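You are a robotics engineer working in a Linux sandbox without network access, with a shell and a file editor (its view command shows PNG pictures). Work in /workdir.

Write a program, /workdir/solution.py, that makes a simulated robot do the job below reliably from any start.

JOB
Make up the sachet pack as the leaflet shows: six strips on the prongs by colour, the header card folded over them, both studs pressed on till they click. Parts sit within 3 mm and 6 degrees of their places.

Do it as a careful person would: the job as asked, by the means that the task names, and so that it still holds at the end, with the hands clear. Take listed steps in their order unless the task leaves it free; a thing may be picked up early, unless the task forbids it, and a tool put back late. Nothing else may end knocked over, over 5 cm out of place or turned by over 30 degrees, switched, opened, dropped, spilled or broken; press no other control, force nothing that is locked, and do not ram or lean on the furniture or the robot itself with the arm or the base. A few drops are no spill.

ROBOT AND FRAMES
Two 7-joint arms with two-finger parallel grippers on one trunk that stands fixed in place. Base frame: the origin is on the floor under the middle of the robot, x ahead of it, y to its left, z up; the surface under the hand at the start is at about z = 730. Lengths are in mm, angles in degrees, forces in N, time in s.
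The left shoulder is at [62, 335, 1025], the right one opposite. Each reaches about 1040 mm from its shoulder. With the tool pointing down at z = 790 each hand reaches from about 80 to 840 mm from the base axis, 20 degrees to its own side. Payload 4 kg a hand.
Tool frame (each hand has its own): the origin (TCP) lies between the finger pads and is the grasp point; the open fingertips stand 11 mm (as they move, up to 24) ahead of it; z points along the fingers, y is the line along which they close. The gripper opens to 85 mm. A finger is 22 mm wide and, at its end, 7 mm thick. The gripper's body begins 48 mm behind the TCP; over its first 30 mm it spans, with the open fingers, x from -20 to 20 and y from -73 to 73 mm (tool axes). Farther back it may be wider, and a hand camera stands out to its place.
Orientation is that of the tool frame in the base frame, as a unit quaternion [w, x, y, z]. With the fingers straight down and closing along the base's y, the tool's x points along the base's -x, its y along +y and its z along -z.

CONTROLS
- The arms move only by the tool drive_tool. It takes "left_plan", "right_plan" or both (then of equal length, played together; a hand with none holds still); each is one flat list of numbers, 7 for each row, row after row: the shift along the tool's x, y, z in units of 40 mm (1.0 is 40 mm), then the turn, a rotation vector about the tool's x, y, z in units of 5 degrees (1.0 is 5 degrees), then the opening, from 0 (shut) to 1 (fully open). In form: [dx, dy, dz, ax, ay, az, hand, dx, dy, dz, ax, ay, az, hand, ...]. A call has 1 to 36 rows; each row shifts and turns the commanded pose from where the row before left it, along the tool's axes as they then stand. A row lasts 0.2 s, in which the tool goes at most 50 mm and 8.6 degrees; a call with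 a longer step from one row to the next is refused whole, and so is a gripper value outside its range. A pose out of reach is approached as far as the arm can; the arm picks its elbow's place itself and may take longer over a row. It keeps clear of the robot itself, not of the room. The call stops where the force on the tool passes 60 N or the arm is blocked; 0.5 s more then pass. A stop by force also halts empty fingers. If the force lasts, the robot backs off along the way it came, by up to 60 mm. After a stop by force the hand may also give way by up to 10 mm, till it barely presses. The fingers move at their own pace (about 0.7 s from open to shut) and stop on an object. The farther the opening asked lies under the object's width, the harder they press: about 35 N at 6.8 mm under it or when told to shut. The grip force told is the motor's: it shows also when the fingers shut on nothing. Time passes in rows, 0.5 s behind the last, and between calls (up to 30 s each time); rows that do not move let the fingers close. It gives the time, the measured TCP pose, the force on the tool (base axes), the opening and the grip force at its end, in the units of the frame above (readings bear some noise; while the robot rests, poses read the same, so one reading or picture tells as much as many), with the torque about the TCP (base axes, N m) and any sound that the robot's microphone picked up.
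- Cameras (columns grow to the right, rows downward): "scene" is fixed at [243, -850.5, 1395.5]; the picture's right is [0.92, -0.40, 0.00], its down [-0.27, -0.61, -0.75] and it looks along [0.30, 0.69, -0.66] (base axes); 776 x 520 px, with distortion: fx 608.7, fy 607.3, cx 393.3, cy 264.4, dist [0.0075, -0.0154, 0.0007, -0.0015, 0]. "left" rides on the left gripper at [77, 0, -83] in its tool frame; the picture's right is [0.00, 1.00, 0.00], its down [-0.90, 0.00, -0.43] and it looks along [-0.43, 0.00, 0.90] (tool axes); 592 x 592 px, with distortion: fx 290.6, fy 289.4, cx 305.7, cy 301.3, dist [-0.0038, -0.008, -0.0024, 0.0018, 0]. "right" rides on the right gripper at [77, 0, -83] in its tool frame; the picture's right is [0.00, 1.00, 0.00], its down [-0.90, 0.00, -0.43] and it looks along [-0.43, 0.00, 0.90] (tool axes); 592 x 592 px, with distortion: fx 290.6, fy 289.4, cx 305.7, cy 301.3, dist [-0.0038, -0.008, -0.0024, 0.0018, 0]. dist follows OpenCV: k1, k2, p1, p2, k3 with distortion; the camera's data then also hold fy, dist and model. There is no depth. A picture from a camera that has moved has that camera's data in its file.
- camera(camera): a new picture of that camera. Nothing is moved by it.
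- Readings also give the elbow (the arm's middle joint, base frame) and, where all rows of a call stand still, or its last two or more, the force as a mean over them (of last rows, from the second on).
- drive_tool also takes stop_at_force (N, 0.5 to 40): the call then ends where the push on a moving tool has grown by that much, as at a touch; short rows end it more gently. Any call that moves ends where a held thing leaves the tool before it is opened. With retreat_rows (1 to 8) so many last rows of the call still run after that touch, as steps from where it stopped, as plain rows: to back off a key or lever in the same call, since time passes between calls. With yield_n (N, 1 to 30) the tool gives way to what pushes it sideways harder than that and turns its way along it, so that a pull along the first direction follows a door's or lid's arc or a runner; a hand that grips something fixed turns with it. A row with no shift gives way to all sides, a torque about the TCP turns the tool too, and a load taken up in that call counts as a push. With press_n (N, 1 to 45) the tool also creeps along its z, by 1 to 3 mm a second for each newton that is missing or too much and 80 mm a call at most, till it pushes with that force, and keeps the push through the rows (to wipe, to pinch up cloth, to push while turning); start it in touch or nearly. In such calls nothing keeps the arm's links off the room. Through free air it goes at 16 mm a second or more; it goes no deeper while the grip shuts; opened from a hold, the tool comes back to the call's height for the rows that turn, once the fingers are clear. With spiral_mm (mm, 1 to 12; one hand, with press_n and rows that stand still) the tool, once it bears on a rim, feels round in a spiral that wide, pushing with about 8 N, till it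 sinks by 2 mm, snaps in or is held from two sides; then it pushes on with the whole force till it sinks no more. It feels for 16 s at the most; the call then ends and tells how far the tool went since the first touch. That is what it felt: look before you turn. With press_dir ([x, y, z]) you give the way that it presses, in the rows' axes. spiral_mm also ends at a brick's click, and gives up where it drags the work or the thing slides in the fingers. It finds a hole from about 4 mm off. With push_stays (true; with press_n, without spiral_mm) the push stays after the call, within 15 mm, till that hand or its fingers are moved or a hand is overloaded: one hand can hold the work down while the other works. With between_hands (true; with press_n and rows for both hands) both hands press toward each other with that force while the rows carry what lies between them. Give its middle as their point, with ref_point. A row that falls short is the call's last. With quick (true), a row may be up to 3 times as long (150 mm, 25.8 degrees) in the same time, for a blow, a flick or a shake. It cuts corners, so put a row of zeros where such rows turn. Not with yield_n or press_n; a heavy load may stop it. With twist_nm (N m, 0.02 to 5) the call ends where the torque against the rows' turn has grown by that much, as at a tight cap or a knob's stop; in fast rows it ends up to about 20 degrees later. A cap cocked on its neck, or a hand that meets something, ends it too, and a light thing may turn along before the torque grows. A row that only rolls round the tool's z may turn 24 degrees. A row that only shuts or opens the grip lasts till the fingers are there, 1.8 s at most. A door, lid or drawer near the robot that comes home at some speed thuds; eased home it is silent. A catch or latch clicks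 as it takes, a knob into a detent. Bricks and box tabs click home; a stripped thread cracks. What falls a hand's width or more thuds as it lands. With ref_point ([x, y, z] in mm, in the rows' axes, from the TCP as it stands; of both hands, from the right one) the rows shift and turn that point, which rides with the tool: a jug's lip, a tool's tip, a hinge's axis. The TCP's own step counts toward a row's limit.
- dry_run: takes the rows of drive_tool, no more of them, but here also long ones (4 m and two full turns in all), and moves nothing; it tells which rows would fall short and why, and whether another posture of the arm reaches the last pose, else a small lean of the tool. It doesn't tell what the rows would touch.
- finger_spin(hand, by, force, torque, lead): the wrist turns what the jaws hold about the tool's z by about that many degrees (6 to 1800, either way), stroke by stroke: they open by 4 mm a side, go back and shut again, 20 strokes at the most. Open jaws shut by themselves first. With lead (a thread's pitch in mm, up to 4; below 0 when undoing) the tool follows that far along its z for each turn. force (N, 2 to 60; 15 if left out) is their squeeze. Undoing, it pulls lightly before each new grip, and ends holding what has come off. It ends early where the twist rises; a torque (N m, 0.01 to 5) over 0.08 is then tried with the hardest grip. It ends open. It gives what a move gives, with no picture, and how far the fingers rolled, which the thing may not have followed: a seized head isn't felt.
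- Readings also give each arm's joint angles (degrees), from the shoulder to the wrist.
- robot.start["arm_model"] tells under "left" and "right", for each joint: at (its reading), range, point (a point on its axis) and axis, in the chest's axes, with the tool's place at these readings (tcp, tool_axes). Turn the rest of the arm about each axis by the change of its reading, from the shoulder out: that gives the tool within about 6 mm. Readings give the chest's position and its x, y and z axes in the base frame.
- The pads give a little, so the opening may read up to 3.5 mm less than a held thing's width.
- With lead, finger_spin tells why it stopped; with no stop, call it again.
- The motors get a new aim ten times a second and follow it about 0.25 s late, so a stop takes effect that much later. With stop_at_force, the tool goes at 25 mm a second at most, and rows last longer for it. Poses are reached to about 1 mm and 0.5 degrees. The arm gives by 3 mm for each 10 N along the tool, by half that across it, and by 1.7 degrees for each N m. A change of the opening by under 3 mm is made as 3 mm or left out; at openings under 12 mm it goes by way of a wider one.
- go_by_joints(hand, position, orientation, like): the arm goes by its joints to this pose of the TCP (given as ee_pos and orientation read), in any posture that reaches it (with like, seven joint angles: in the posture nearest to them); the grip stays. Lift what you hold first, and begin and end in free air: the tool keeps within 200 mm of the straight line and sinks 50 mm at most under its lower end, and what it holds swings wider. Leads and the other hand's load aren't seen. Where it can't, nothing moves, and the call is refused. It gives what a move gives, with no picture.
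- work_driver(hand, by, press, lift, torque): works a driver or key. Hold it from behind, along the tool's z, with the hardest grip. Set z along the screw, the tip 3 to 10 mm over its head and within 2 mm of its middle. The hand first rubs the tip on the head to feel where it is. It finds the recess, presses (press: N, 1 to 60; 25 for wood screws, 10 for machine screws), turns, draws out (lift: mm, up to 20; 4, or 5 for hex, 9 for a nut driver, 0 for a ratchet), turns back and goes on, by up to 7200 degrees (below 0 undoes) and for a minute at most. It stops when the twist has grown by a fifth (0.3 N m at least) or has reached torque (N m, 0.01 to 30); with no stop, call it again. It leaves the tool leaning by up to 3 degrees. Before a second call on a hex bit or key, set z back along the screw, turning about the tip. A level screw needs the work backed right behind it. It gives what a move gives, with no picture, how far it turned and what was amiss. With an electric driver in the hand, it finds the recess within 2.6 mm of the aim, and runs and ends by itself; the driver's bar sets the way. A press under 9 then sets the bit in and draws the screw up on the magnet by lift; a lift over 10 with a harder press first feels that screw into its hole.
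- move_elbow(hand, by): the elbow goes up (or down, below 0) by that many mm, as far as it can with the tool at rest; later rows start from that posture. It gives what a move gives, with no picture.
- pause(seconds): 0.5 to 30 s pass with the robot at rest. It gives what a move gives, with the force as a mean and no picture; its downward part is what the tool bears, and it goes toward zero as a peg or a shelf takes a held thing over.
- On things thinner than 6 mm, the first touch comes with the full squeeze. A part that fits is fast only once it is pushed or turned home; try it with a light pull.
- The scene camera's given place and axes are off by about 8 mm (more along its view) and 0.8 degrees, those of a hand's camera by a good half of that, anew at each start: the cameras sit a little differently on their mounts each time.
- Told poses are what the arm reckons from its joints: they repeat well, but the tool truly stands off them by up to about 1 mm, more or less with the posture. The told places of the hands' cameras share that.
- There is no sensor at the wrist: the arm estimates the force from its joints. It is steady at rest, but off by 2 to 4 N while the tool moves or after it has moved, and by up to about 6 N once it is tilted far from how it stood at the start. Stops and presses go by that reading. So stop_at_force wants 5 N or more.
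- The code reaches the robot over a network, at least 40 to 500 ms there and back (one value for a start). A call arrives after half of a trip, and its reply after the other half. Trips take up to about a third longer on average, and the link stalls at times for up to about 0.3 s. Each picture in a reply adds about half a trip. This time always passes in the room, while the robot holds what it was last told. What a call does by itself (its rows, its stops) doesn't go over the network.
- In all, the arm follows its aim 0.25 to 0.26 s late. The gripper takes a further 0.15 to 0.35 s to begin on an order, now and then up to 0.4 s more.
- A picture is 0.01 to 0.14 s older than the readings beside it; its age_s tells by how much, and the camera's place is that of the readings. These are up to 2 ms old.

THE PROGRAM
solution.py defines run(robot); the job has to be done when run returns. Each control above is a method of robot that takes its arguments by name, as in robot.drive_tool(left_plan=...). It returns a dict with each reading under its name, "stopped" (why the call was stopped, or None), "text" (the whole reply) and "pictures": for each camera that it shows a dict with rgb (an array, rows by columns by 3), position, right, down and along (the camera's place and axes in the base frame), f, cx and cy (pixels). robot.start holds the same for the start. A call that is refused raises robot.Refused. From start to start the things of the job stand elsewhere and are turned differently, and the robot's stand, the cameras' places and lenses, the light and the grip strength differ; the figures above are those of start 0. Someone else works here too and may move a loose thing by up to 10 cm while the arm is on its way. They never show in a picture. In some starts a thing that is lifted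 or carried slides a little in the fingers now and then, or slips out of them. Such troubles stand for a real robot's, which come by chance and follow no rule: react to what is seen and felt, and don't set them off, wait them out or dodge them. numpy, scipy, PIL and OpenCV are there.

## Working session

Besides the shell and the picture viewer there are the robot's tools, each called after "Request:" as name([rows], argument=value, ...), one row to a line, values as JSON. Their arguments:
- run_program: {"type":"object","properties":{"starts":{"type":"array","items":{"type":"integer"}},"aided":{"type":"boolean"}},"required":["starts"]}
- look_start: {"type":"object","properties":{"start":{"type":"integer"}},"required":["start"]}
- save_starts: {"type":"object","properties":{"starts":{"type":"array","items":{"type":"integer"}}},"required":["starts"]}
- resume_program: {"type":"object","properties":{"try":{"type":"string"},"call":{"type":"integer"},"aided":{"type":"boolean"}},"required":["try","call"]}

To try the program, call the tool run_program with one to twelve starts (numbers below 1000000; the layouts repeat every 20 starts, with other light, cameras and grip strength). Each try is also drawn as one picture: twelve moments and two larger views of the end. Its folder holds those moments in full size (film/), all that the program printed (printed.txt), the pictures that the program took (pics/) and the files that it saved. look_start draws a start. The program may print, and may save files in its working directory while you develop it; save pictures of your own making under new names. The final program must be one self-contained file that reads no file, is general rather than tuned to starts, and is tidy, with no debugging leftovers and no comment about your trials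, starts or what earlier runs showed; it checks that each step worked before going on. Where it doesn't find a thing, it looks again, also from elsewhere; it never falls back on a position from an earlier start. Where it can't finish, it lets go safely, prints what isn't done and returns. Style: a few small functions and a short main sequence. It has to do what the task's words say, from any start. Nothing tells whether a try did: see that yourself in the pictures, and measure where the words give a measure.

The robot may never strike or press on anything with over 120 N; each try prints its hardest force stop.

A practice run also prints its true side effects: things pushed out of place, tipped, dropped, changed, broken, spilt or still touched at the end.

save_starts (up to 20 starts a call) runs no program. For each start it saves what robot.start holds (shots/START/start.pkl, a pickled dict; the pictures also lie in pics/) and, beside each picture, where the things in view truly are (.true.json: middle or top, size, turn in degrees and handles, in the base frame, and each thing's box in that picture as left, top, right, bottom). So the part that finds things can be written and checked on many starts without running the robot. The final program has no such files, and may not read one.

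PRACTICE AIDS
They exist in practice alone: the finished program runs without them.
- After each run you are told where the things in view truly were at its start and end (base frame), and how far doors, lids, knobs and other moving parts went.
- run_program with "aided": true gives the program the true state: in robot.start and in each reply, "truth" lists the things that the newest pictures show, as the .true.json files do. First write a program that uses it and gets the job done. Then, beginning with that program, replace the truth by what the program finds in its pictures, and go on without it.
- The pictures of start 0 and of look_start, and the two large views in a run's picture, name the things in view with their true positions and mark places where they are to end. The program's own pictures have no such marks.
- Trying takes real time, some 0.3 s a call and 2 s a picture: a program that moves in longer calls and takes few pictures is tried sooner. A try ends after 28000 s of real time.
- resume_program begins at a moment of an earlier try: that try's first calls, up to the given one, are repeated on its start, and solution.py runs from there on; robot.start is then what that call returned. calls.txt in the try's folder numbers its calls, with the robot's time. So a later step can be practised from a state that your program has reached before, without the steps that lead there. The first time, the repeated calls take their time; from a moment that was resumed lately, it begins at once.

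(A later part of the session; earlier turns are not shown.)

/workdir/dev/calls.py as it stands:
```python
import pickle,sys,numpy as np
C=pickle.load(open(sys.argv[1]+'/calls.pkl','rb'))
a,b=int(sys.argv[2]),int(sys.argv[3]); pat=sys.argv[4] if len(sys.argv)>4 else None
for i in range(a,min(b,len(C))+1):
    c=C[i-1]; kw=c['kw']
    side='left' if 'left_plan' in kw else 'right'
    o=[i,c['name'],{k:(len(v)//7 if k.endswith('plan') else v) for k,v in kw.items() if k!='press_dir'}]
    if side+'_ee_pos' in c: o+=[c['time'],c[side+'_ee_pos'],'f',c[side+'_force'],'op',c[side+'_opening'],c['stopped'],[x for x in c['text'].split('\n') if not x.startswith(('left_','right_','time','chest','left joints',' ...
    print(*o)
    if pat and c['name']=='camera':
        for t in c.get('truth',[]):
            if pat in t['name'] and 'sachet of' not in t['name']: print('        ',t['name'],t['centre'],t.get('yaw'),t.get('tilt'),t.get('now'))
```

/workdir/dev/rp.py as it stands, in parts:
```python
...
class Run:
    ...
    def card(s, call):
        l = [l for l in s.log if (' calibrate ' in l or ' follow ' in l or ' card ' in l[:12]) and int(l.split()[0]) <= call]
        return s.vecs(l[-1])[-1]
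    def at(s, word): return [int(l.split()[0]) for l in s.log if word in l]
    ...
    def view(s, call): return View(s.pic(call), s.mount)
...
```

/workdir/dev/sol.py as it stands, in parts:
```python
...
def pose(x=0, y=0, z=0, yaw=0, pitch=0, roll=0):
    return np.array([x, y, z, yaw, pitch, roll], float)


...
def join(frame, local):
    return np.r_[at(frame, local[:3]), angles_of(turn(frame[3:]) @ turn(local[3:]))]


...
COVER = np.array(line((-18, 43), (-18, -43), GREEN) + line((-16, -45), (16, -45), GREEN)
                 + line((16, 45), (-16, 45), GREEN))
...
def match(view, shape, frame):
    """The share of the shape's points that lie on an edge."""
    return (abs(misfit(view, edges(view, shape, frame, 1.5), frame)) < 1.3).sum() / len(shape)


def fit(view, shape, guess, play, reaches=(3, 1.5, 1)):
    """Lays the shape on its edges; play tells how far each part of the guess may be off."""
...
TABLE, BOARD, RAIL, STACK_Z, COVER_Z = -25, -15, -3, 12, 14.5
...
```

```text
truly, parts that move: header card spine turns from 90 (shut) to 0 (open) degrees: -0 at the start, -0 to 98.8 on the way, 90.4 at the end; header card front turns from 90 (shut) to 0 (open) degrees: -0 at the start, -0 to 96.9 on the way, 88.7 at the end; second sachet of the other chilli strip turns from -60 (shut) to 60 (open) degrees: 0 at the start, -0.7 to 57.2 on the way, 0 at the end; third sachet of the other chilli strip turns from -60 (shut) to 60 (open) degrees: -0 at the start, -9.3 to 15.9 on the way, -0 at the end; second sachet of the other pepper strip turns from -60 (shut) to 60 (open) degrees: 0 at the start, -0.1 to 57.5 on the way, 0 at the end; kitchen scale tare button slides from 0 (shut) to 2 (open) mm: -0 at the start, -0 to -0 on the way, -0 at the end; last sachet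 of the other chilli strip turns from -60 (shut) to 60 (open) degrees: 0 at the start, 0 to 3.3 on the way, 3.3 at the end; second sachet of the first pepper strip turns from -60 (shut) to 60 (open) degrees: 0 at the start, -2.3 to 57.5 on the way, 0 at the end
retries 1 injected 0

start 114: the program ran to its end; ended at 387 s after 276 calls; force stops 0; side effects: none; picture: runs/021_start114/film.png
truly, at the start (base frame, mm): pepper strip middle [450.0, -105.0, 754.0], turned -90.0 degrees; pepper strip middle [450.0, -423.0, 754.0], turned -90.0 degrees; turmeric strip middle [450.0, -37.0, 754.0], turned -90.0 degrees; turmeric strip middle [450.0, -491.0, 754.0], turned -90.0 degrees; chilli strip middle [450.0, 31.0, 754.0], turned -90.0 degrees; chilli strip middle [450.0, -355.0, 754.0], turned -90.0 degrees; fastener stud middle [553.0, -82.0, 746.0], turned -43.0 degrees; fastener stud middle [570.0, -271.0, 746.0], turned -118.0 degrees; header card front middle [526.0, -230.0, 755.0], turned to -0.0 degrees (shut 90.0, open 0.0); header card middle [476.0, -230.0, 764.0], turned -90.0 degrees; header card spine middle [501.0, -230.0, 755.0], turned to -0.0 degrees (shut 90.0, open 0.0); second sachet of the other chilli strip middle [402.0, -355.0, 754.0], turned to 0.0 degrees (shut -60.0, open 60.0); second sachet of the other pepper strip middle [402.0, -423.0, 754.0], turned to 0.0 degrees (shut -60.0, open 60.0); sachet pack leaflet middle [722.0, -194.0, 863.0], turned -92.0 degrees; second sachet of the other turmeric strip middle [402.0, -491.0, 754.0], turned to 0.0 degrees (shut -60.0, open 60.0); third sachet of the other chilli strip middle [362.0, -355.0, 754.0], turned to -0.0 degrees (shut -60.0, open 60.0)
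truly, at the end (base frame, mm): pepper strip middle [460.0, -204.0, 757.0], turned -90.0 degrees; pepper strip middle [461.0, -256.0, 757.0], turned -90.0 degrees; turmeric strip middle [461.0, -204.0, 761.0], turned -89.0 degrees; turmeric strip middle [461.0, -256.0, 761.0], turned -90.0 degrees; chilli strip middle [461.0, -203.0, 765.0], turned -90.0 degrees; chilli strip middle [461.0, -256.0, 765.0], turned -90.0 degrees; fastener stud middle [480.0, -204.0, 776.0], turned -42.0 degrees; fastener stud middle [480.0, -256.0, 776.0], turned -119.0 degrees; header card front middle [475.0, -230.0, 769.0], turned to 85.8 degrees (shut 90.0, open 0.0); second sachet of the other chilli strip middle [413.0, -256.0, 765.0], turned to 0.0 degrees (shut -60.0, open 60.0); second sachet of the first chilli strip middle [413.0, -203.0, 765.0], turned to 0.0 degrees (shut -60.0, open 60.0); second sachet of the other turmeric strip middle [413.0, -256.0, 761.0], turned to 0.0 degrees (shut -60.0, open 60.0); third sachet of the other chilli strip middle [373.0, -256.0, 765.0], turned to -0.0 degrees (shut -60.0, open 60.0); second sachet of the first turmeric strip middle [413.0, -204.0, 761.0], turned to 0.0 degrees (shut -60.0, open 60.0); second sachet of the other pepper strip middle [413.0, -256.0, 757.0], turned to 0.0 degrees (shut -60.0, open 60.0); third sachet of the first chilli strip middle [373.0, -203.0, 765.0], turned to -0.0 degrees (shut -60.0, open 60.0)
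truly, parts that move: header card front turns from 90 (shut) to 0 (open) degrees: -0 at the start, -0 to 97.2 on the way, 85.8 at the end; header card spine turns from 90 (shut) to 0 (open) degrees: -0 at the start, -0 to 97.5 on the way, 93.2 at the end; second sachet of the other chilli strip turns from -60 (shut) to 60 (open) degrees: 0 at the start, -1.4 to 58.6 on the way, 0 at the end; second sachet of the other pepper strip turns from -60 (shut) to 60 (open) degrees: 0 at the start, -0.1 to 57.4 on the way, 0 at the end; second sachet of the other turmeric strip turns from -60 (shut) to 60 (open) degrees: 0 at the start, -1.4 to 58.4 on the way, 0 at the end; third sachet of the other chilli strip turns from -60 (shut) to 60 (open) degrees: -0 at the start, -9.8 to 16.4 on the way, -0 at the end; kitchen scale tare button slides from 0 (shut) to 2 (open) mm: -0 at the start, -0 to -0 on the way, -0 at the end; second sachet of the first pepper strip turns from -60 (shut) to 60 (open) degrees: 0 at the start, -2.4 to 57.4 on the way, 0 at the end
retries 1 injected 0

start 115: the program ran to its end; ended at 417 s after 278 calls; force stops 0; side effects: none; picture: runs/021_start115/film.png
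truly, at the start (base frame, mm): pepper strip middle [450.0, -105.0, 754.0], turned -90.0 degrees; pepper strip middle [450.0, -423.0, 754.0], turned -90.0 degrees; turmeric strip middle [450.0, -37.0, 754.0], turned -90.0 degrees; turmeric strip middle [450.0, -491.0, 754.0], turned -90.0 degrees; chilli strip middle [450.0, 31.0, 754.0], turned -90.0 degrees; chilli strip middle [450.0, -355.0, 754.0], turned -90.0 degrees; fastener stud middle [542.0, -92.0, 746.0], turned 141.0 degrees; fastener stud middle [576.0, -388.0, 746.0], turned -154.0 degrees; header card middle [476.0, -230.0, 764.0], turned -90.0 degrees; header card spine middle [501.0, -230.0, 755.0], turned to -0.0 degrees (shut 90.0, open 0.0); header card front middle [526.0, -230.0, 755.0], turned to -0.0 degrees (shut 90.0, open 0.0); second sachet of the other chilli strip middle [402.0, -355.0, 754.0], turned to 0.0 degrees (shut -60.0, open 60.0); third sachet of the other chilli strip middle [362.0, -355.0, 754.0], turned to -0.0 degrees (shut -60.0, open 60.0); second sachet of the other pepper strip middle [402.0, -423.0, 754.0], turned to 0.0 degrees (shut -60.0, open 60.0); sachet pack work board middle [405.0, -230.0, 744.0], turned -90.0 degrees; second sachet of the first chilli strip middle [402.0, 31.0, 754.0], turned to 0.0 degrees (shut -60.0, open 60.0)
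truly, at the end (base frame, mm): pepper strip middle [461.0, -205.0, 757.0], turned -89.0 degrees; pepper strip middle [461.0, -257.0, 757.0], turned -89.0 degrees; turmeric strip middle [462.0, -205.0, 761.0], turned -90.0 degrees; chilli strip middle [461.0, -203.0, 765.0], turned -90.0 degrees; chilli strip middle [461.0, -256.0, 765.0], turned -90.0 degrees; fastener stud middle [481.0, -204.0, 776.0], turned 141.0 degrees; fastener stud middle [480.0, -256.0, 776.0], turned -153.0 degrees; second sachet of the other chilli strip middle [413.0, -257.0, 765.0], turned to 0.0 degrees (shut -60.0, open 60.0); header card front middle [476.0, -230.0, 769.0], turned to 87.0 degrees (shut 90.0, open 0.0); second sachet of the first chilli strip middle [413.0, -203.0, 765.0], turned to 0.0 degrees (shut -60.0, open 60.0); third sachet of the other chilli strip middle [373.0, -257.0, 765.0], turned to -0.0 degrees (shut -60.0, open 60.0); second sachet of the first turmeric strip middle [413.0, -205.0, 761.0], turned to 0.0 degrees (shut -60.0, open 60.0); third sachet of the first chilli strip middle [373.0, -204.0, 765.0], turned to -0.0 degrees (shut -60.0, open 60.0); header card middle [476.0, -230.0, 764.0], turned -90.0 degrees; header card spine middle [494.0, -230.0, 762.0], turned to 92.1 degrees (shut 90.0, open 0.0); second sachet of the first pepper strip middle [413.0, -205.0, 757.0], turned to 0.0 degrees (shut -60.0, open 60.0)
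truly, parts that move: header card spine turns from 90 (shut) to 0 (open) degrees: -0 at the start, -0 to 97.5 on the way, 92.1 at the end; header card front turns from 90 (shut) to 0 (open) degrees: -0 at the start, -0 to 95.8 on the way, 87 at the end; second sachet of the other chilli strip turns from -60 (shut) to 60 (open) degrees: 0 at the start, -0.6 to 57.3 on the way, 0 at the end; third sachet of the other chilli strip turns from -60 (shut) to 60 (open) degrees: -0 at the start, -9.1 to 15.9 on the way, -0 at the end; second sachet of the other pepper strip turns from -60 (shut) to 60 (open) degrees: 0 at the start, -0.5 to 57.4 on the way, 0 at the end; second sachet of the first chilli strip turns from -60 (shut) to 60 (open) degrees: 0 at the start, -5.4 to 58.1 on the way, 0 at the end; kitchen scale tare button slides from 0 (shut) to 2 (open) mm: -0 at the start, -0 to -0 on the way, -0 at the end; second sachet of the first pepper strip turns from -60 (shut) to 60 (open) degrees: 0 at the start, -1.6 to 57.5 on the way, 0 at the end
retries 1 injected 0

start 116: the program ran to its end; ended at 469 s after 284 calls; force stops 0; side effects: none; picture: runs/021_start116/film.png
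truly, at the start (base frame, mm): pepper strip middle [450.0, -105.0, 754.0], turned -90.0 degrees; pepper strip middle [450.0, -423.0, 754.0], turned -90.0 degrees; turmeric strip middle [450.0, -37.0, 754.0], turned -90.0 degrees; turmeric strip middle [450.0, -491.0, 754.0], turned -90.0 degrees; chilli strip middle [450.0, 31.0, 754.0], turned -90.0 degrees; chilli strip middle [450.0, -355.0, 754.0], turned -90.0 degrees; fastener stud middle [575.0, -98.0, 746.0], turned 125.0 degrees; fastener stud middle [567.0, -307.0, 746.0], turned -130.0 degrees; header card middle [476.0, -230.0, 764.0], turned -90.0 degrees; header card spine middle [501.0, -230.0, 755.0], turned to -0.0 degrees (shut 90.0, open 0.0); second sachet of the other chilli strip middle [402.0, -355.0, 754.0], turned to 0.0 degrees (shut -60.0, open 60.0); header card front middle [526.0, -230.0, 755.0], turned to -0.0 degrees (shut 90.0, open 0.0); second sachet of the first chilli strip middle [402.0, 31.0, 754.0], turned to 0.0 degrees (shut -60.0, open 60.0); third sachet of the first chilli strip middle [362.0, 31.0, 754.0], turned to -0.0 degrees (shut -60.0, open 60.0); third sachet of the other chilli strip middle [362.0, -355.0, 754.0], turned to -0.0 degrees (shut -60.0, open 60.0); sachet pack work board middle [405.0, -230.0, 744.0], turned -90.0 degrees
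truly, at the end (base frame, mm): pepper strip middle [461.0, -204.0, 757.0], turned -89.0 degrees; pepper strip middle [461.0, -256.0, 757.0], turned -90.0 degrees; turmeric strip middle [461.0, -204.0, 761.0], turned -90.0 degrees; turmeric strip middle [460.0, -256.0, 761.0], turned -90.0 degrees; chilli strip middle [460.0, -203.0, 765.0], turned -89.0 degrees; chilli strip middle [461.0, -256.0, 765.0], turned -90.0 degrees; fastener stud middle [480.0, -204.0, 776.0], turned 125.0 degrees; fastener stud middle [480.0, -256.0, 776.0], turned -125.0 degrees; second sachet of the other chilli strip middle [412.0, -256.0, 765.0], turned to 0.0 degrees (shut -60.0, open 60.0); header card front middle [476.0, -230.0, 769.0], turned to 87.2 degrees (shut 90.0, open 0.0); second sachet of the first chilli strip middle [412.0, -204.0, 765.0], turned to 0.0 degrees (shut -60.0, open 60.0); second sachet of the other turmeric strip middle [412.0, -257.0, 761.0], turned to 0.0 degrees (shut -60.0, open 60.0); third sachet of the other chilli strip middle [372.0, -256.0, 765.0], turned to -0.0 degrees (shut -60.0, open 60.0); second sachet of the first turmeric strip middle [413.0, -204.0, 761.0], turned to 0.0 degrees (shut -60.0, open 60.0); second sachet of the other pepper strip middle [413.0, -257.0, 757.0], turned to 0.0 degrees (shut -60.0, open 60.0); third sachet of the first chilli strip middle [372.0, -204.0, 765.0], turned to -0.0 degrees (shut -60.0, open 60.0)
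truly, parts that move: header card spine turns from 90 (shut) to 0 (open) degrees: -0 at the start, -0.2 to 97.5 on the way, 91.9 at the end; second sachet of the other chilli strip turns from -60 (shut) to 60 (open) degrees: 0 at the start, -0.6 to 59.1 on the way, 0 at the end; header card front turns from 90 (shut) to 0 (open) degrees: -0 at the start, -0 to 97.3 on the way, 87.2 at the end; second sachet of the first chilli strip turns from -60 (shut) to 60 (open) degrees: 0 at the start, -8.1 to 58 on the way, 0 at the end; third sachet of the first chilli strip turns from -60 (shut) to 60 (open) degrees: -0 at the start, -9.2 to 16.2 on the way, -0 at the end; third sachet of the other chilli strip turns from -60 (shut) to 60 (open) degrees: -0 at the start, -9.4 to 16.7 on the way, -0 at the end; kitchen scale tare button slides from 0 (shut) to 2 (open) mm: -0 at the start, -0 to -0 on the way, -0 at the end; second sachet of the other pepper strip turns from -60 (shut) to 60 (open) degrees: 0 at the start, -0.4 to 57.8 on the way, 0 at the end
retries 1 injected 0

start 117: the program ran to its end; ended at 379 s after 280 calls; force stops 0; side effects: none; picture: runs/021_start117/film.png
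truly, at the start (base frame, mm): pepper strip middle [450.0, -105.0, 754.0], turned -90.0 degrees; pepper strip middle [450.0, -423.0, 754.0], turned -90.0 degrees; turmeric strip middle [450.0, -37.0, 754.0], turned -90.0 degrees; turmeric strip middle [450.0, -491.0, 754.0], turned -90.0 degrees; chilli strip middle [450.0, 31.0, 754.0], turned -90.0 degrees; chilli strip middle [450.0, -355.0, 754.0], turned -90.0 degrees; fastener stud middle [516.0, -157.0, 746.0], turned -143.0 degrees; fastener stud middle [539.0, -382.0, 746.0], turned 23.0 degrees; second sachet of the other chilli strip middle [402.0, -355.0, 754.0], turned to 0.0 degrees (shut -60.0, open 60.0); third sachet of the other chilli strip middle [362.0, -355.0, 754.0], turned to -0.0 degrees (shut -60.0, open 60.0); second sachet of the other pepper strip middle [402.0, -423.0, 754.0], turned to 0.0 degrees (shut -60.0, open 60.0); third sachet of the other pepper strip middle [362.0, -423.0, 754.0], turned to -0.0 degrees (shut -60.0, open 60.0); last sachet of the other chilli strip middle [322.0, -355.0, 754.0], turned to 0.0 degrees (shut -60.0, open 60.0); header card middle [476.0, -230.0, 764.0], turned -90.0 degrees; second sachet of the first chilli strip middle [402.0, 31.0, 754.0], turned to 0.0 degrees (shut -60.0, open 60.0); last sachet of the other pepper strip middle [322.0, -423.0, 754.0], turned to 0.0 degrees (shut -60.0, open 60.0)
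truly, at the end (base frame, mm): pepper strip middle [461.0, -205.0, 757.0], turned -90.0 degrees; pepper strip middle [461.0, -257.0, 757.0], turned -89.0 degrees; turmeric strip middle [462.0, -204.0, 761.0], turned -90.0 degrees; turmeric strip middle [460.0, -257.0, 761.0], turned -89.0 degrees; chilli strip middle [460.0, -204.0, 765.0], turned -90.0 degrees; chilli strip middle [461.0, -257.0, 765.0], turned -89.0 degrees; fastener stud middle [480.0, -204.0, 776.0], turned -144.0 degrees; fastener stud middle [480.0, -256.0, 776.0], turned 24.0 degrees; second sachet of the other chilli strip middle [413.0, -257.0, 765.0], turned to 0.0 degrees (shut -60.0, open 60.0); header card front middle [477.0, -230.0, 769.0], turned to 91.6 degrees (shut 90.0, open 0.0); second sachet of the first chilli strip middle [412.0, -204.0, 765.0], turned to 0.0 degrees (shut -60.0, open 60.0); second sachet of the other turmeric strip middle [412.0, -257.0, 761.0], turned to 0.0 degrees (shut -60.0, open 60.0); third sachet of the other chilli strip middle [373.0, -258.0, 765.0], turned to -0.0 degrees (shut -60.0, open 60.0); second sachet of the first turmeric strip middle [413.0, -205.0, 761.0], turned to 0.0 degrees (shut -60.0, open 60.0); second sachet of the other pepper strip middle [412.0, -257.0, 757.0], turned to 0.0 degrees (shut -60.0, open 60.0); third sachet of the first chilli strip middle [372.0, -205.0, 765.0], turned to -0.0 degrees (shut -60.0, open 60.0)
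truly, parts that move: second sachet of the other chilli strip turns from -60 (shut) to 60 (open) degrees: 0 at the start, -0.7 to 57.8 on the way, 0 at the end; third sachet of the other chilli strip turns from -60 (shut) to 60 (open) degrees: -0 at the start, -10.1 to 16.1 on the way, -0 at the end; second sachet of the other pepper strip turns from -60 (shut) to 60 (open) degrees: 0 at the start, -0.1 to 57.8 on the way, 0 at the end; third sachet of the other pepper strip turns from -60 (shut) to 60 (open) degrees: -0 at the start, -9.3 to 16.1 on the way, -0 at the end; last sachet of the other chilli strip turns from -60 (shut) to 60 (open) degrees: 0 at the start, 0 to 3.4 on the way, 3.4 at the end; second sachet of the first chilli strip turns from -60 (shut) to 60 (open) degrees: 0 at the start, -7.5 to 57 on the way, 0 at the end; last sachet of the other pepper strip turns from -60 (shut) to 60 (open) degrees: 0 at the start, 0 to 3.3 on the way, 0 at the end; kitchen scale tare button slides from 0 (shut) to 2 (open) mm: -0 at the start, -0 to -0 on the way, -0 at the end
retries 1 injected 0

start 118: the program ran to its end; ended at 405 s after 273 calls; force stops 0; side effects: none; picture: runs/021_start118/film.png
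truly, at the start (base frame, mm): pepper strip middle [450.0, -105.0, 754.0], turned -90.0 degrees; pepper strip middle [450.0, -423.0, 754.0], turned -90.0 degrees; turmeric strip middle [450.0, -37.0, 754.0], turned -90.0 degrees; turmeric strip middle [450.0, -491.0, 754.0], turned -90.0 degrees; chilli strip middle [450.0, 31.0, 754.0], turned -90.0 degrees; chilli strip middle [450.0, -355.0, 754.0], turned -90.0 degrees; fastener stud middle [561.0, -181.0, 746.0], turned -13.0 degrees; fastener stud middle [575.0, -271.0, 746.0], turned -168.0 degrees; header card middle [476.0, -230.0, 764.0], turned -90.0 degrees; second sachet of the other chilli strip middle [402.0, -355.0, 754.0], turned to 0.0 degrees (shut -60.0, open 60.0); header card front middle [526.0, -230.0, 755.0], turned to -0.0 degrees (shut 90.0, open 0.0); header card spine middle [501.0, -230.0, 755.0], turned to -0.0 degrees (shut 90.0, open 0.0); second sachet of the other pepper strip middle [402.0, -423.0, 754.0], turned to 0.0 degrees (shut -60.0, open 60.0); third sachet of the other chilli strip middle [362.0, -355.0, 754.0], turned to -0.0 degrees (shut -60.0, open 60.0); sachet pack leaflet middle [716.0, -232.0, 863.0], turned -86.0 degrees; third sachet of the other pepper strip middle [362.0, -423.0, 754.0], turned to -0.0 degrees (shut -60.0, open 60.0)
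truly, at the end (base frame, mm): pepper strip middle [460.0, -204.0, 757.0], turned -90.0 degrees; pepper strip middle [461.0, -255.0, 757.0], turned -90.0 degrees; turmeric strip middle [462.0, -203.0, 761.0], turned -90.0 degrees; turmeric strip middle [461.0, -255.0, 761.0], turned -89.0 degrees; chilli strip middle [462.0, -202.0, 765.0], turned -91.0 degrees; chilli strip middle [462.0, -256.0, 765.0], turned -90.0 degrees; fastener stud middle [480.0, -256.0, 776.0], turned -12.0 degrees; fastener stud middle [481.0, -204.0, 776.0], turned -168.0 degrees; second sachet of the other chilli strip middle [413.0, -256.0, 765.0], turned to 0.0 degrees (shut -60.0, open 60.0); header card front middle [476.0, -230.0, 769.0], turned to 88.7 degrees (shut 90.0, open 0.0); second sachet of the first chilli strip middle [413.0, -201.0, 765.0], turned to 0.0 degrees (shut -60.0, open 60.0); second sachet of the other turmeric strip middle [413.0, -256.0, 761.0], turned to 0.0 degrees (shut -60.0, open 60.0); third sachet of the other chilli strip middle [373.0, -256.0, 765.0], turned to -0.0 degrees (shut -60.0, open 60.0); second sachet of the first turmeric strip middle [413.0, -204.0, 761.0], turned to 0.0 degrees (shut -60.0, open 60.0); second sachet of the other pepper strip middle [413.0, -256.0, 757.0], turned to 0.0 degrees (shut -60.0, open 60.0); third sachet of the other turmeric strip middle [373.0, -256.0, 761.0], turned to -0.0 degrees (shut -60.0, open 60.0)
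truly, parts that move: second sachet of the other chilli strip turns from -60 (shut) to 60 (open) degrees: 0 at the start, -0.9 to 57.1 on the way, 0 at the end; header card front turns from 90 (shut) to 0 (open) degrees: -0 at the start, -0 to 99.1 on the way, 88.7 at the end; header card spine turns from 90 (shut) to 0 (open) degrees: -0 at the start, -0 to 97.5 on the way, 90.3 at the end; second sachet of the other pepper strip turns from -60 (shut) to 60 (open) degrees: 0 at the start, -0.1 to 57.5 on the way, 0 at the end; third sachet of the other chilli strip turns from -60 (shut) to 60 (open) degrees: -0 at the start, -10.1 to 15.9 on the way, -0 at the end; third sachet of the other pepper strip turns from -60 (shut) to 60 (open) degrees: -0 at the start, -9.5 to 16 on the way, -0 at the end; kitchen scale tare button slides from 0 (shut) to 2 (open) mm: -0 at the start, -0 to -0 on the way, -0 at the end; second sachet of the first pepper strip turns from -60 (shut) to 60 (open) degrees: 0 at the start, -1.8 to 58.9 on the way, 0 at the end
retries 0 injected 0

start 119: the program ran to its end; ended at 377 s after 270 calls; force stops 0; side effects: none; picture: runs/021_start119/film.png
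truly, at the start (base frame, mm): pepper strip middle [450.0, -205.0, 754.0], turned -90.0 degrees; pepper strip middle [450.0, -523.0, 754.0], turned -90.0 degrees; turmeric strip middle [450.0, -137.0, 754.0], turned -90.0 degrees; turmeric strip middle [450.0, -591.0, 754.0], turned -90.0 degrees; chilli strip middle [450.0, -69.0, 754.0], turned -90.0 degrees; chilli strip middle [450.0, -455.0, 754.0], turned -90.0 degrees; fastener stud middle [545.0, -206.0, 746.0], turned -152.0 degrees; fastener stud middle [574.0, -493.0, 746.0], turned -165.0 degrees; header card middle [476.0, -330.0, 764.0], turned -90.0 degrees; header card spine middle [501.0, -330.0, 755.0], turned to -0.0 degrees (shut 90.0, open 0.0); header card front middle [526.0, -330.0, 755.0], turned to -0.0 degrees (shut 90.0, open 0.0); second sachet of the other chilli strip middle [402.0, -455.0, 754.0], turned to 0.0 degrees (shut -60.0, open 60.0); third sachet of the first chilli strip middle [362.0, -69.0, 754.0], turned to -0.0 degrees (shut -60.0, open 60.0); second sachet of the first chilli strip middle [402.0, -69.0, 754.0], turned to 0.0 degrees (shut -60.0, open 60.0); last sachet of the first chilli strip middle [322.0, -69.0, 754.0], turned to 0.0 degrees (shut -60.0, open 60.0); third sachet of the other chilli strip middle [362.0, -455.0, 754.0], turned to -0.0 degrees (shut -60.0, open 60.0)
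truly, at the end (base frame, mm): pepper strip middle [459.0, -304.0, 757.0], turned -90.0 degrees; pepper strip middle [460.0, -356.0, 757.0], turned -90.0 degrees; turmeric strip middle [461.0, -304.0, 761.0], turned -90.0 degrees; turmeric strip middle [459.0, -356.0, 761.0], turned -90.0 degrees; chilli strip middle [459.0, -303.0, 765.0], turned -92.0 degrees; chilli strip middle [460.0, -356.0, 765.0], turned -90.0 degrees; fastener stud middle [480.0, -304.0, 776.0], turned -151.0 degrees; fastener stud middle [480.0, -356.0, 776.0], turned -166.0 degrees; second sachet of the first chilli strip middle [411.0, -302.0, 765.0], turned to 0.0 degrees (shut -60.0, open 60.0); second sachet of the first turmeric strip middle [412.0, -304.0, 761.0], turned to 0.0 degrees (shut -60.0, open 60.0); third sachet of the first chilli strip middle [371.0, -301.0, 765.0], turned to -0.0 degrees (shut -60.0, open 60.0); header card front middle [475.0, -330.0, 769.0], turned to 84.7 degrees (shut 90.0, open 0.0); second sachet of the first pepper strip middle [411.0, -304.0, 757.0], turned to 0.0 degrees (shut -60.0, open 60.0); third sachet of the first turmeric strip middle [372.0, -303.0, 761.0], turned to -0.0 degrees (shut -60.0, open 60.0); third sachet of the first pepper strip middle [371.0, -304.0, 757.0], turned to -0.0 degrees (shut -60.0, open 60.0); second sachet of the other chilli strip middle [411.0, -355.0, 765.0], turned to 0.0 degrees (shut -60.0, open 60.0)
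truly, parts that move: header card spine turns from 90 (shut) to 0 (open) degrees: -0 at the start, -0 to 100.1 on the way, 94.3 at the end; header card front turns from 90 (shut) to 0 (open) degrees: -0 at the start, -0 to 99 on the way, 84.7 at the end; second sachet of the other chilli strip turns from -60 (shut) to 60 (open) degrees: 0 at the start, -0.7 to 59 on the way, 0 at the end; third sachet of the first chilli strip turns from -60 (shut) to 60 (open) degrees: -0 at the start, -16.2 to 12.8 on the way, -0 at the end; second sachet of the first chilli strip turns from -60 (shut) to 60 (open) degrees: 0 at the start, -8.7 to 46.3 on the way, 0 at the end; last sachet of the first chilli strip turns from -60 (shut) to 60 (open) degrees: 0 at the start, 0 to 2.7 on the way, 2.6 at the end; third sachet of the other chilli strip turns from -60 (shut) to 60 (open) degrees: -0 at the start, -9.7 to 16.7 on the way, -0 at the end; second sachet of the other pepper strip turns from -60 (shut) to 60 (open) degrees: 0 at the start, -0.4 to 58.1 on the way, 0 at the end
retries 0 injected 0

start 100: the program ran to its end; ended at 367 s after 258 calls; force stops 0; side effects: none; picture: runs/021_start100/film.png
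truly, at the start (base frame, mm): pepper strip middle [500.0, -155.0, 754.0], turned -90.0 degrees; pepper strip middle [500.0, -473.0, 754.0], turned -90.0 degrees; turmeric strip middle [500.0, -87.0, 754.0], turned -90.0 degrees; turmeric strip middle [500.0, -541.0, 754.0], turned -90.0 degrees; chilli strip middle [500.0, -19.0, 754.0], turned -90.0 degrees; chilli strip middle [500.0, -405.0, 754.0], turned -90.0 degrees; fastener stud middle [554.0, -124.0, 746.0], turned 31.0 degrees; fastener stud middle [552.0, -434.0, 746.0], turned -39.0 degrees; third sachet of the other chilli strip middle [412.0, -405.0, 754.0], turned to -0.0 degrees (shut -60.0, open 60.0); second sachet of the other chilli strip middle [452.0, -405.0, 754.0], turned to 0.0 degrees (shut -60.0, open 60.0); last sachet of the other chilli strip middle [372.0, -405.0, 754.0], turned to 0.0 degrees (shut -60.0, open 60.0); third sachet of the other pepper strip middle [412.0, -473.0, 754.0], turned to -0.0 degrees (shut -60.0, open 60.0); second sachet of the other pepper strip middle [452.0, -473.0, 754.0], turned to 0.0 degrees (shut -60.0, open 60.0); last sachet of the other pepper strip middle [372.0, -473.0, 754.0], turned to 0.0 degrees (shut -60.0, open 60.0); header card middle [526.0, -280.0, 764.0], turned -90.0 degrees; second sachet of the first chilli strip middle [452.0, -19.0, 754.0], turned to 0.0 degrees (shut -60.0, open 60.0)
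truly, at the end (base frame, mm): pepper strip middle [510.0, -253.0, 757.0], turned -90.0 degrees; pepper strip middle [511.0, -306.0, 757.0], turned -90.0 degrees; turmeric strip middle [511.0, -253.0, 761.0], turned -90.0 degrees; turmeric strip middle [511.0, -306.0, 761.0], turned -90.0 degrees; chilli strip middle [511.0, -253.0, 765.0], turned -90.0 degrees; chilli strip middle [511.0, -306.0, 765.0], turned -90.0 degrees; fastener stud middle [530.0, -254.0, 776.0], turned 32.0 degrees; fastener stud middle [530.0, -306.0, 776.0], turned -38.0 degrees; third sachet of the first chilli strip middle [423.0, -252.0, 765.0], turned to -0.0 degrees (shut -60.0, open 60.0); second sachet of the first chilli strip middle [463.0, -253.0, 765.0], turned to 0.0 degrees (shut -60.0, open 60.0); last sachet of the first chilli strip middle [383.0, -252.0, 765.0], turned to 0.0 degrees (shut -60.0, open 60.0); third sachet of the first turmeric strip middle [423.0, -253.0, 761.0], turned to -0.0 degrees (shut -60.0, open 60.0); third sachet of the other chilli strip middle [423.0, -307.0, 765.0], turned to -0.0 degrees (shut -60.0, open 60.0); second sachet of the first turmeric strip middle [463.0, -253.0, 761.0], turned to 0.0 degrees (shut -60.0, open 60.0); second sachet of the other chilli strip middle [463.0, -306.0, 765.0], turned to 0.0 degrees (shut -60.0, open 60.0); last sachet of the first turmeric strip middle [383.0, -253.0, 761.0], turned to 0.0 degrees (shut -60.0, open 60.0)
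truly, parts that move: third sachet of the other chilli strip turns from -60 (shut) to 60 (open) degrees: -0 at the start, -9.7 to 15.9 on the way, -0 at the end; second sachet of the other chilli strip turns from -60 (shut) to 60 (open) degrees: 0 at the start, -0.7 to 57.4 on the way, 0 at the end; last sachet of the other chilli strip turns from -60 (shut) to 60 (open) degrees: 0 at the start, 0 to 3.3 on the way, 3.3 at the end; third sachet of the other pepper strip turns from -60 (shut) to 60 (open) degrees: -0 at the start, -10.3 to 16.1 on the way, -0 at the end; second sachet of the other pepper strip turns from -60 (shut) to 60 (open) degrees: 0 at the start, -0.3 to 57.9 on the way, 0 at the end; last sachet of the other pepper strip turns from -60 (shut) to 60 (open) degrees: 0 at the start, 0 to 3.3 on the way, 0 at the end; second sachet of the first chilli strip turns from -60 (shut) to 60 (open) degrees: 0 at the start, -7.8 to 58.7 on the way, 0 at the end; kitchen scale tare button slides from 0 (shut) to 2 (open) mm: -0 at the start, -0 to -0 on the way, -0 at the end
retries 0 injected 0
```

```bash
cd /workdir; for d in runs/021_start* runs/018_start* runs/019_start7; do echo "$d: $(grep -E ' cover ' $d/log.txt | awk '{printf "%s:%s ", $1, $3}') | $(grep -E 'RETRY|left the tool' $d/log.txt | cut -c1-60 | tr '\n' ';')"; done; grep -E "cover|card |pressed|held stud" runs/021_start110/log.txt
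```

```text
runs/021_start100: 205:-1.76 208:-0.16 211:0.83 233:0.42 254:0.39  | 
runs/021_start110: 205:-2.16 208:2.26 211:2.11 214:0.37 237:-1.53 257:-1.34  | 
runs/021_start111: 206:-1.89 209:-0.97 212:0.94 215:0.98 218:1.09 221:1.20 246:-0.58 266:-0.60  | 
runs/021_start113: 220:-2.05 223:-0.76 226:0.98 229:1.16 232:1.05 235:0.95 259:0.11 281:-0.20  | 197 RETRY the finger did not get under the flap;
runs/021_start114: 208:-1.99 211:-0.94 214:1.24 217:1.23 220:1.05 223:0.75 252:-0.70 272:-0.71  | 228 RETRY the stud is no longer where it was;
runs/021_start115: 207:-2.01 210:-0.94 213:0.72 254:-0.34 274:-0.47  | 228 RETRY the stud has shifted in the fingers;
runs/021_start116: 209:-1.95 212:-0.85 215:1.29 218:1.22 221:1.28 224:0.66 260:-0.45 280:-0.65  | 235    * [] stopped in row 5 (right hand): the held thing le;235 RETRY the part slipped out of the fingers;
runs/021_start117: 208:-2.37 211:-0.57 214:0.51 254:0.90 276:0.77  | 229 RETRY the stud has shifted in the fingers;
runs/021_start118: 220:-2.41 223:0.06 226:0.37 248:-0.10 269:-0.22  | 
runs/021_start119: 208:-2.12 211:-0.15 214:-0.10 217:1.79 220:1.65 223:0.46 245:-0.94 266:-0.86  | 
runs/018_start21: 208:-1.85 211:0.37 214:1.36 237:1.20 257:1.28 277:1.12  | 101    * ['heard: thud'] stopped in row 4 (right hand): the ;101 RETRY the part slipped out of the fingers;120 RETRY the fingers did not get the strip;252 RETRY the stud has shifted in the fingers;
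runs/018_start28: 172:-2.25 175:1.58 199:0.67 221:0.65  | 
runs/018_start42: 267:-1.96 270:0.57 273:1.17 295:1.71 315:1.45  | 79    * ['heard: thud'] stopped in row 8 (right hand): the h;79 RETRY the part slipped out of the fingers;94 RETRY the fingers did not get the strip;109 RETRY the fingers did not get the strip;145    * ['heard: thud'] stopped in row 10 (right hand): the;145 RETRY the part slipped out of the fingers;160 RETRY the fingers did not get the strip;179 RETRY the fingers did not get the strip;
runs/018_start50: 170:-2.14 173:1.65 176:1.85 179:1.88 182:1.31 205:-0.20 225:-0.25  | 
runs/019_start7: 344:-2.02 347:0.53 370:0.29 380:0.46 399:0.27 415:0.01 435:0.21 455:0.06 467:-0.48 477:-0.67 487:-0.86 506:-0.63  | 57    * ['heard: thud'] INJECTED: the held thing left the to;57 RETRY the part slipped out of the fingers;74    * [] INJECTED: the held thing left the tool [374.8, -2;74 RETRY the part slipped out of the fingers;92    * [] INJECTED: the held thing left the tool [448.2, -2;92 RETRY the part slipped out of the fingers;105 RETRY the fingers did not get the strip;117 RETRY the fingers did not get the strip;129 RETRY the fingers did not get the strip;178    * ['heard: thud'] INJECTED: the held thing left the t;178 RETRY the part slipped out of the fingers;194    * [] INJECTED: the held thing left the tool [494.2, -;194 RETRY the part slipped out of the fingers;230    * ['heard: thud'] INJECTED: the held thing left the t;230 RETRY the part slipped out of the fingers;375 RETRY the stud is no longer where it was;391    * [] INJECTED: the held thing left the tool [481.4, -;394 RETRY the part slipped out of the fingers;408 RETRY the fingers did not get the stud;430 RETRY the stud has shifted in the fingers;448    * [] INJECTED: the held thing left the tool [509.2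, -;448 RETRY the part slipped out of the fingers;462 RETRY the stud is no longer where it was;472 RETRY the stud is no longer where it was;482 RETRY the stud is no longer where it was;498    * [] INJECTED: the held thing left the tool [486.8, -;501 RETRY the part slipped out of the fingers;511 RETRY the stud is no longer where it was;
205 cover -2.16 [-2.05 -0.96 14.5  -0.19  0.    0.  ] 0.11
205 card [ 475.94 -280.16  755.     -0.35    0.      0.  ]
208 cover 2.26 [ 1.89 -0.03 14.5   0.    0.    0.  ] -0.36
208 card [ 475.58 -280.18  755.     -0.35    0.      0.  ]
211 cover 2.11 [ 1.83 -0.1  14.5   0.09  0.    0.  ] -0.28
211 card [ 475.29 -280.28  755.     -0.25    0.      0.  ]
214 cover 0.37 [ 0.17  0.01 14.5   0.02  0.    0.  ] -0.20
214 card [ 475.09 -280.27  755.     -0.23    0.      0.  ]
226 held stud [ -0.85   0.84 -16.81   0.     0.     0.  ] [-1.1   0.84 -0.01  0.    0.    0.  ] 1.00
229 pressed [ 0.73  0.31 -0.31 -0.23 -0.23 -0.11]
237 cover -1.53 [-1.02  1.48 14.5   0.33  0.    0.  ] 0.51
237 card [ 475.61 -278.79  755.      0.1     0.      0.  ]
249 held stud [ -0.51   1.29 -17.2    0.     0.     0.  ] [-0.67  1.29  0.    0.    0.    0.  ] 1.00
252 pressed [ 0.76  0.1  -0.51 -0.1  -0.11 -0.23]
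257 cover -1.34 [-1.   -0.27 14.5   0.02  0.    0.  ] 0.34
257 card [ 475.95 -279.06  755.      0.12    0.      0.  ]
```

```bash
cd /workdir; ls runs/021_start100 runs/021_start100/film; tail -5 runs/021_start100/printed.txt; tail -3 runs/021_start100/calls.txt | cut -c1-300
```

```text
runs/021_start100:
calls.pkl
calls.txt
film
film.png
log.txt
pics
printed.txt
solution.py

runs/021_start100/film:
00_0s.png
01_31s.png
02_56s.png
03_74s.png
04_97s.png
05_115s.png
06_144s.png
07_173s.png
08_216s.png
09_257s.png
10_319s.png
11_367s.png
retries 0 injected 0
256 365.0 s drive_tool
257 366.4 s drive_tool
258 367.3 s go_by_joints
```

```bash
cd /workdir; cat > dev/lead.py <<'E'
import sys; sys.path.insert(0,'/workdir/dev')
from rp import *
for s in sys.argv[1:]:
    r=Run(s); c0=r.at(' cover ')[0]
    out=[]
    for i in range(c0,min(len(r.calls),c0+60)+1):
        c=r.calls[i-1]
        if 'left_plan' in c['kw']: out.append('L(%.1f f%.0f,%.0f)'%(c['left_ee_pos'][0],c['left_force'][0],c['left_force'][2]))
        if 'snap' in c['text']: out.append('SNAP')
        if c['name']=='camera':
            t=[t for t in c.get('truth',[]) if t['name']=='header card spine']
            if t: out.append('%d:%.1f'%(i,t[0]['now']))
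            else:
                v=r.view(i); card=r.card(i)
                cov=fit(v,COVER,join(card,pose(0,0,COVER_Z)),pose(3,3,0,2))
                m=match(v,COVER,cov)
                if m>0.6: out.append('%d:x%.1f'%(i,cov[0]))
    print(s,' '.join(out))
E
python dev/lead.py 019_start7 020_start5 021_start110 021_start111 021_start114 021_start117 021_start119
```

```text
019_start7 344:97.5 L(482.4 f-2,8) 347:88.9 350:87.0 352:87.0 354:87.0 359:86.9 SNAP L(483.2 f-0,1) L(482.2 f-0,1) L(399.6 f0,1) L(400.2 f0,1) 370:88.9 373:88.9 375:x477.4 380:88.9 383:88.9 385:88.9 387:88.9 399:88.9 402:88.9 404:88.9
020_start5 285:97.5 L(482.0 f-0,7) 288:91.9 L(483.7 f0,8) 291:85.1 294:83.7 296:83.1 298:83.0 303:82.5 313:82.0 315:81.8 317:81.8 322:81.0 330:79.4 332:79.2 334:79.2 339:79.1 SNAP L(484.7 f2,2) L(485.4 f1,1)
021_start110 205:x473.8 L(482.9 f-0,6) 208:x477.8 L(483.3 f1,6) 211:x477.4 L(481.0 f2,7) 214:x475.5 217:x475.5 226:x475.5 SNAP L(477.7 f-0,-1) L(481.5 f0,-2) L(398.4 f-0,-3) L(400.1 f1,-2) 237:x474.1 240:x474.1 242:x474.1 249:x474.1 SNAP 257:x474.6 258:x474.6
021_start111 206:x474.5 L(481.0 f-3,9) 209:x475.7 L(483.2 f-3,8) 212:x477.8 L(483.4 f-2,8) 215:x477.6 L(483.4 f-2,8) 218:x477.7 L(483.3 f-2,8) 221:x477.7 L(482.3 f-2,9) 225:x477.2 227:x477.3 229:x477.6 234:x476.1 SNAP L(481.2 f-2,-0) L(482.3 f-2,0) L(404.6 f0,-2) L(399.9 f1,-2) 246:x475.7 249:x476.0 258:x475.6 SNAP 266:x475.8
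021_start114 208:x474.5 L(481.3 f1,6) 211:x476.0 L(483.2 f1,8) 214:x477.6 L(483.4 f2,6) 217:x477.7 L(483.2 f2,7) 220:x477.8 L(482.8 f3,7) 223:x477.2 226:x477.5 228:x476.8 235:x477.7 237:x477.7 242:x476.8 SNAP L(481.1 f1,-3) L(483.6 f0,-2) L(397.2 f0,-2) 252:x475.6 255:x476.1 264:x475.4 SNAP
021_start117 208:x472.8 L(480.8 f-1,8) 211:x474.5 L(481.9 f-1,8) 214:x475.6 217:x476.3 226:x475.9 234:x476.6 236:x476.3 243:x476.0 SNAP L(482.6 f0,-2) L(482.7 f-0,-2) L(398.9 f0,-1) L(401.1 f0,2) 254:x476.0 257:x476.1 259:x475.9 261:x475.9 266:x476.0
021_start119 208:x472.6 L(479.3 f-1,8) 211:x474.4 L(479.8 f-0,7) 214:x475.0 L(481.7 f1,7) 217:x476.7 L(481.6 f1,8) 220:x476.7 L(480.4 f2,8) 223:x474.9 226:x475.3 235:x474.8 SNAP L(478.7 f1,0) L(479.6 f2,-0) L(399.2 f1,-1) 245:x473.8 248:x473.5 257:x473.9 SNAP 266:x473.8 267:x473.9
```

```bash
cd /workdir; sed -n '/^304/,$p' runs/020_start5/log.txt | cut -c1-150 | head -70; python dev/calls.py runs/020_start5 398 440 stud | grep -E "stud|camera" | cut -c1-130 | head -40; grep -E "^(18[0-9]|19[0-9]|20[0-9]|21[0-9]) " runs/021_start113/log.txt | cut -c1-140
```

```text
304    * [] INJECTED: the held thing left the tool [481.7, -207.8, 807.2]
308 RETRY the part slipped out of the fingers
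313   stud [  4.26 -22.84  25.  ]
315   stud [  7.12 -24.55  25.  ]
317   stud at 0.09 0.22
322 held stud [ -2.19  -0.29 -17.1   -0.     0.    -0.  ] [-2.26 -0.29 -0.   -0.    0.   -0.  ] 0.58
323    * [] INJECTED: the held thing left the tool [536.3, -291.4, 778.8]
323 RETRY the part slipped out of the fingers
324    * [] stopped in row 3 (right hand): the force on the tool changed by as much as was asked; the commanded pose now lies on the row's line, as fa
330   stud [  56.83 -112.38   -4.5 ]
332   stud [  56.41 -112.07   -4.5 ]
334   stud at 0.09 0.21
339 held stud [ -0.82   0.27 -17.    -0.     0.     0.  ] [-0.88  0.27  0.   -0.    0.    0.  ] 1.00
342    * ['heard: snap'] None [482.3, -207.1, 797.1]
342 pressed [-0.    0.07 -0.39 -0.26  0.34 -0.23]
349 cover 1.78 [ 1.47  1.12 14.5   0.15  0.    0.  ] -0.31
349 card [ 477.11 -179.83  755.      0.07    0.      0.  ]
352   stud [  4. -26.  25.]
352   stud [-61.51 -24.84  22.5 ]
352   stud [100.45 157.26  -4.5 ]
354   stud [101.52 157.05  -4.5 ]
356   stud at 0.10 0.23
360    * [] INJECTED: the held thing left the tool [481.3, -153.7, 821.8]
363 RETRY the part slipped out of the fingers
368 cover 1.74 [ 1.81  0.24 14.5  -0.    0.    0.  ] 0.06
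368 card [ 477.18 -179.6   755.      0.06    0.      0.  ]
371   stud [  4. -27.  25.]
371   stud [ 4. 25. 25.]
371   stud [-61.93 -25.16  22.5 ]
373   stud [ 6.79 24.42 25.  ]
375   stud at 0.10 0.24
380 held stud [ -0.44   0.78 -17.61  -0.     0.     0.  ] [-0.81  0.78 -0.01 -0.    0.    0.  ] 0.50
381    * [] INJECTED: the held thing left the tool [509.0, -221.8, 822.1]
381 RETRY the part slipped out of the fingers
388 cover 1.83 [ 1.62 -1.16 14.5   0.09  0.    0.  ] -0.21
388 card [ 476.97 -180.76  755.      0.15    0.      0.  ]
391   stud [  5.81 -27.37  25.  ]
391   stud [11.65  0.64 25.  ]
391   stud [-61.79 -23.96  22.5 ]
393   stud [12.07  3.7  25.  ]
395   stud at 0.10 0.25
399    * [] INJECTED: the held thing left the tool [481.8, -154.7, 821.8]
402 RETRY the part slipped out of the fingers
407 cover 1.71 [ 1.72  0.14 14.5   0.07  0.    0.  ] 0.01
407 card [ 476.98 -180.62  755.      0.22    0.      0.  ]
410   stud [  4. -26.  25.]
410   stud [16.04 15.44 25.  ]
410   stud [-62.91 -23.81  22.5 ]
412   stud [15.42 16.91 25.  ]
414   stud at 0.10 0.23
419 held stud [  0.08  -0.14 -17.6    0.     0.     0.  ] [ 0.07 -0.14 -0.    0.    0.    0.  ] 0.67
421    * [] stopped in row 4 (right hand): the force on the tool changed by as much as was asked; the commanded pose now lies on the row's line, as fa
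423    * [] stopped in row 3 (right hand): it sank and bears again, or is held from two sides; the commanded pose is now the measured one [490.6, -150
423 pressed [ 9.92  4.16 -1.    0.   -0.34  0.46]
427 RETRY the stud did not click
432 cover 3.27 [ 2.46  0.6  14.5   0.09  0.    0.  ] -0.81
432 card [ 476.17 -180.02  755.      0.32    0.      0.  ]
435   stud [  4. -26.  25.]
435   stud [-62.95 -24.27  22.5 ]
435   stud [  60.01 -110.46   -4.5 ]
437 RETRY the stud is no longer where it was
442 RETRY the flap is not down
447 cover 3.08 [ 3.09 -0.06 14.5  -0.09  0.    0.  ] 0.01
447 card [ 476.19 -180.08  755.      0.23    0.      0.  ]
450   stud [  4. -26.  25.]
450   stud [-61.3  -24.21  22.5 ]
450   stud [  59.89 -109.94   -4.5 ]
452 RETRY the stud is no longer where it was
457 cover 3.20 [ 3.07  0.04 14.5   0.09  0.    0.  ] -0.12
457 card [ 476.07 -180.04  755.      0.32    0.      0.  ]
407 camera {'camera': 'right'}
         fastener stud [491.0, -164.0, 777.0] -131.0 91 None
         fastener stud [480.0, -207.0, 776.0] -166.0 0 None
410 camera {'camera': 'right'}
         fastener stud [491.0, -164.0, 777.0] -131.0 91 None
         fastener stud [480.0, -207.0, 776.0] -166.0 0 None
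412 camera {'camera': 'right'}
         fastener stud [491.0, -164.0, 777.0] -131.0 91 None
         fastener stud [480.0, -207.0, 776.0] -166.0 0 None
414 camera {'camera': 'right'}
         fastener stud [491.0, -164.0, 777.0] -131.0 91 None
         fastener stud [480.0, -207.0, 776.0] -166.0 0 None
419 camera {'camera': 'right'}
         fastener stud [480.0, -154.0, 801.0] -83.0 91 None
         fastener stud [480.0, -206.0, 776.0] -166.0 0 None
432 camera {'camera': 'right'}
         fastener stud [536.0, -289.0, 748.0] 87.0 90 None
         fastener stud [480.0, -206.0, 776.0] -166.0 0 None
435 camera {'camera': 'right'}
         fastener stud [536.0, -289.0, 748.0] 87.0 90 None
         fastener stud [480.0, -206.0, 776.0] -166.0 0 None
437 camera {'camera': 'right'}
         fastener stud [536.0, -289.0, 748.0] 87.0 90 None
         fastener stud [480.0, -206.0, 776.0] -166.0 0 None
182 comb 30.10 [1.9, -1.7, 2.2]
186 follow 0.01 0.76 [ 475.84 -181.26  755.      0.05    0.      0.  ]
186 on prong [0.34 0.81 0.   0.83 0.   0.  ] 0.81 chilli
186 on prong [-0.78 -0.88  0.   -0.52  0.    0.  ] 0.87 chilli
189   stud [-63.06 -25.06  22.5 ]
189   stud [ 39.43 142.07  -4.5 ]
189   stud [  69.35 -148.7    -4.5 ]
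195    * [] stopped in row 5 (left hand): the force on the tool changed by as much as was asked; the commanded pose now lies on the row's li
197 RETRY the finger did not get under the flap
202   stud [-63.64 -24.92  22.5 ]
202   stud [ 39.56 142.17  -4.5 ]
202   stud [  69.2 -148.2   -4.5]
```

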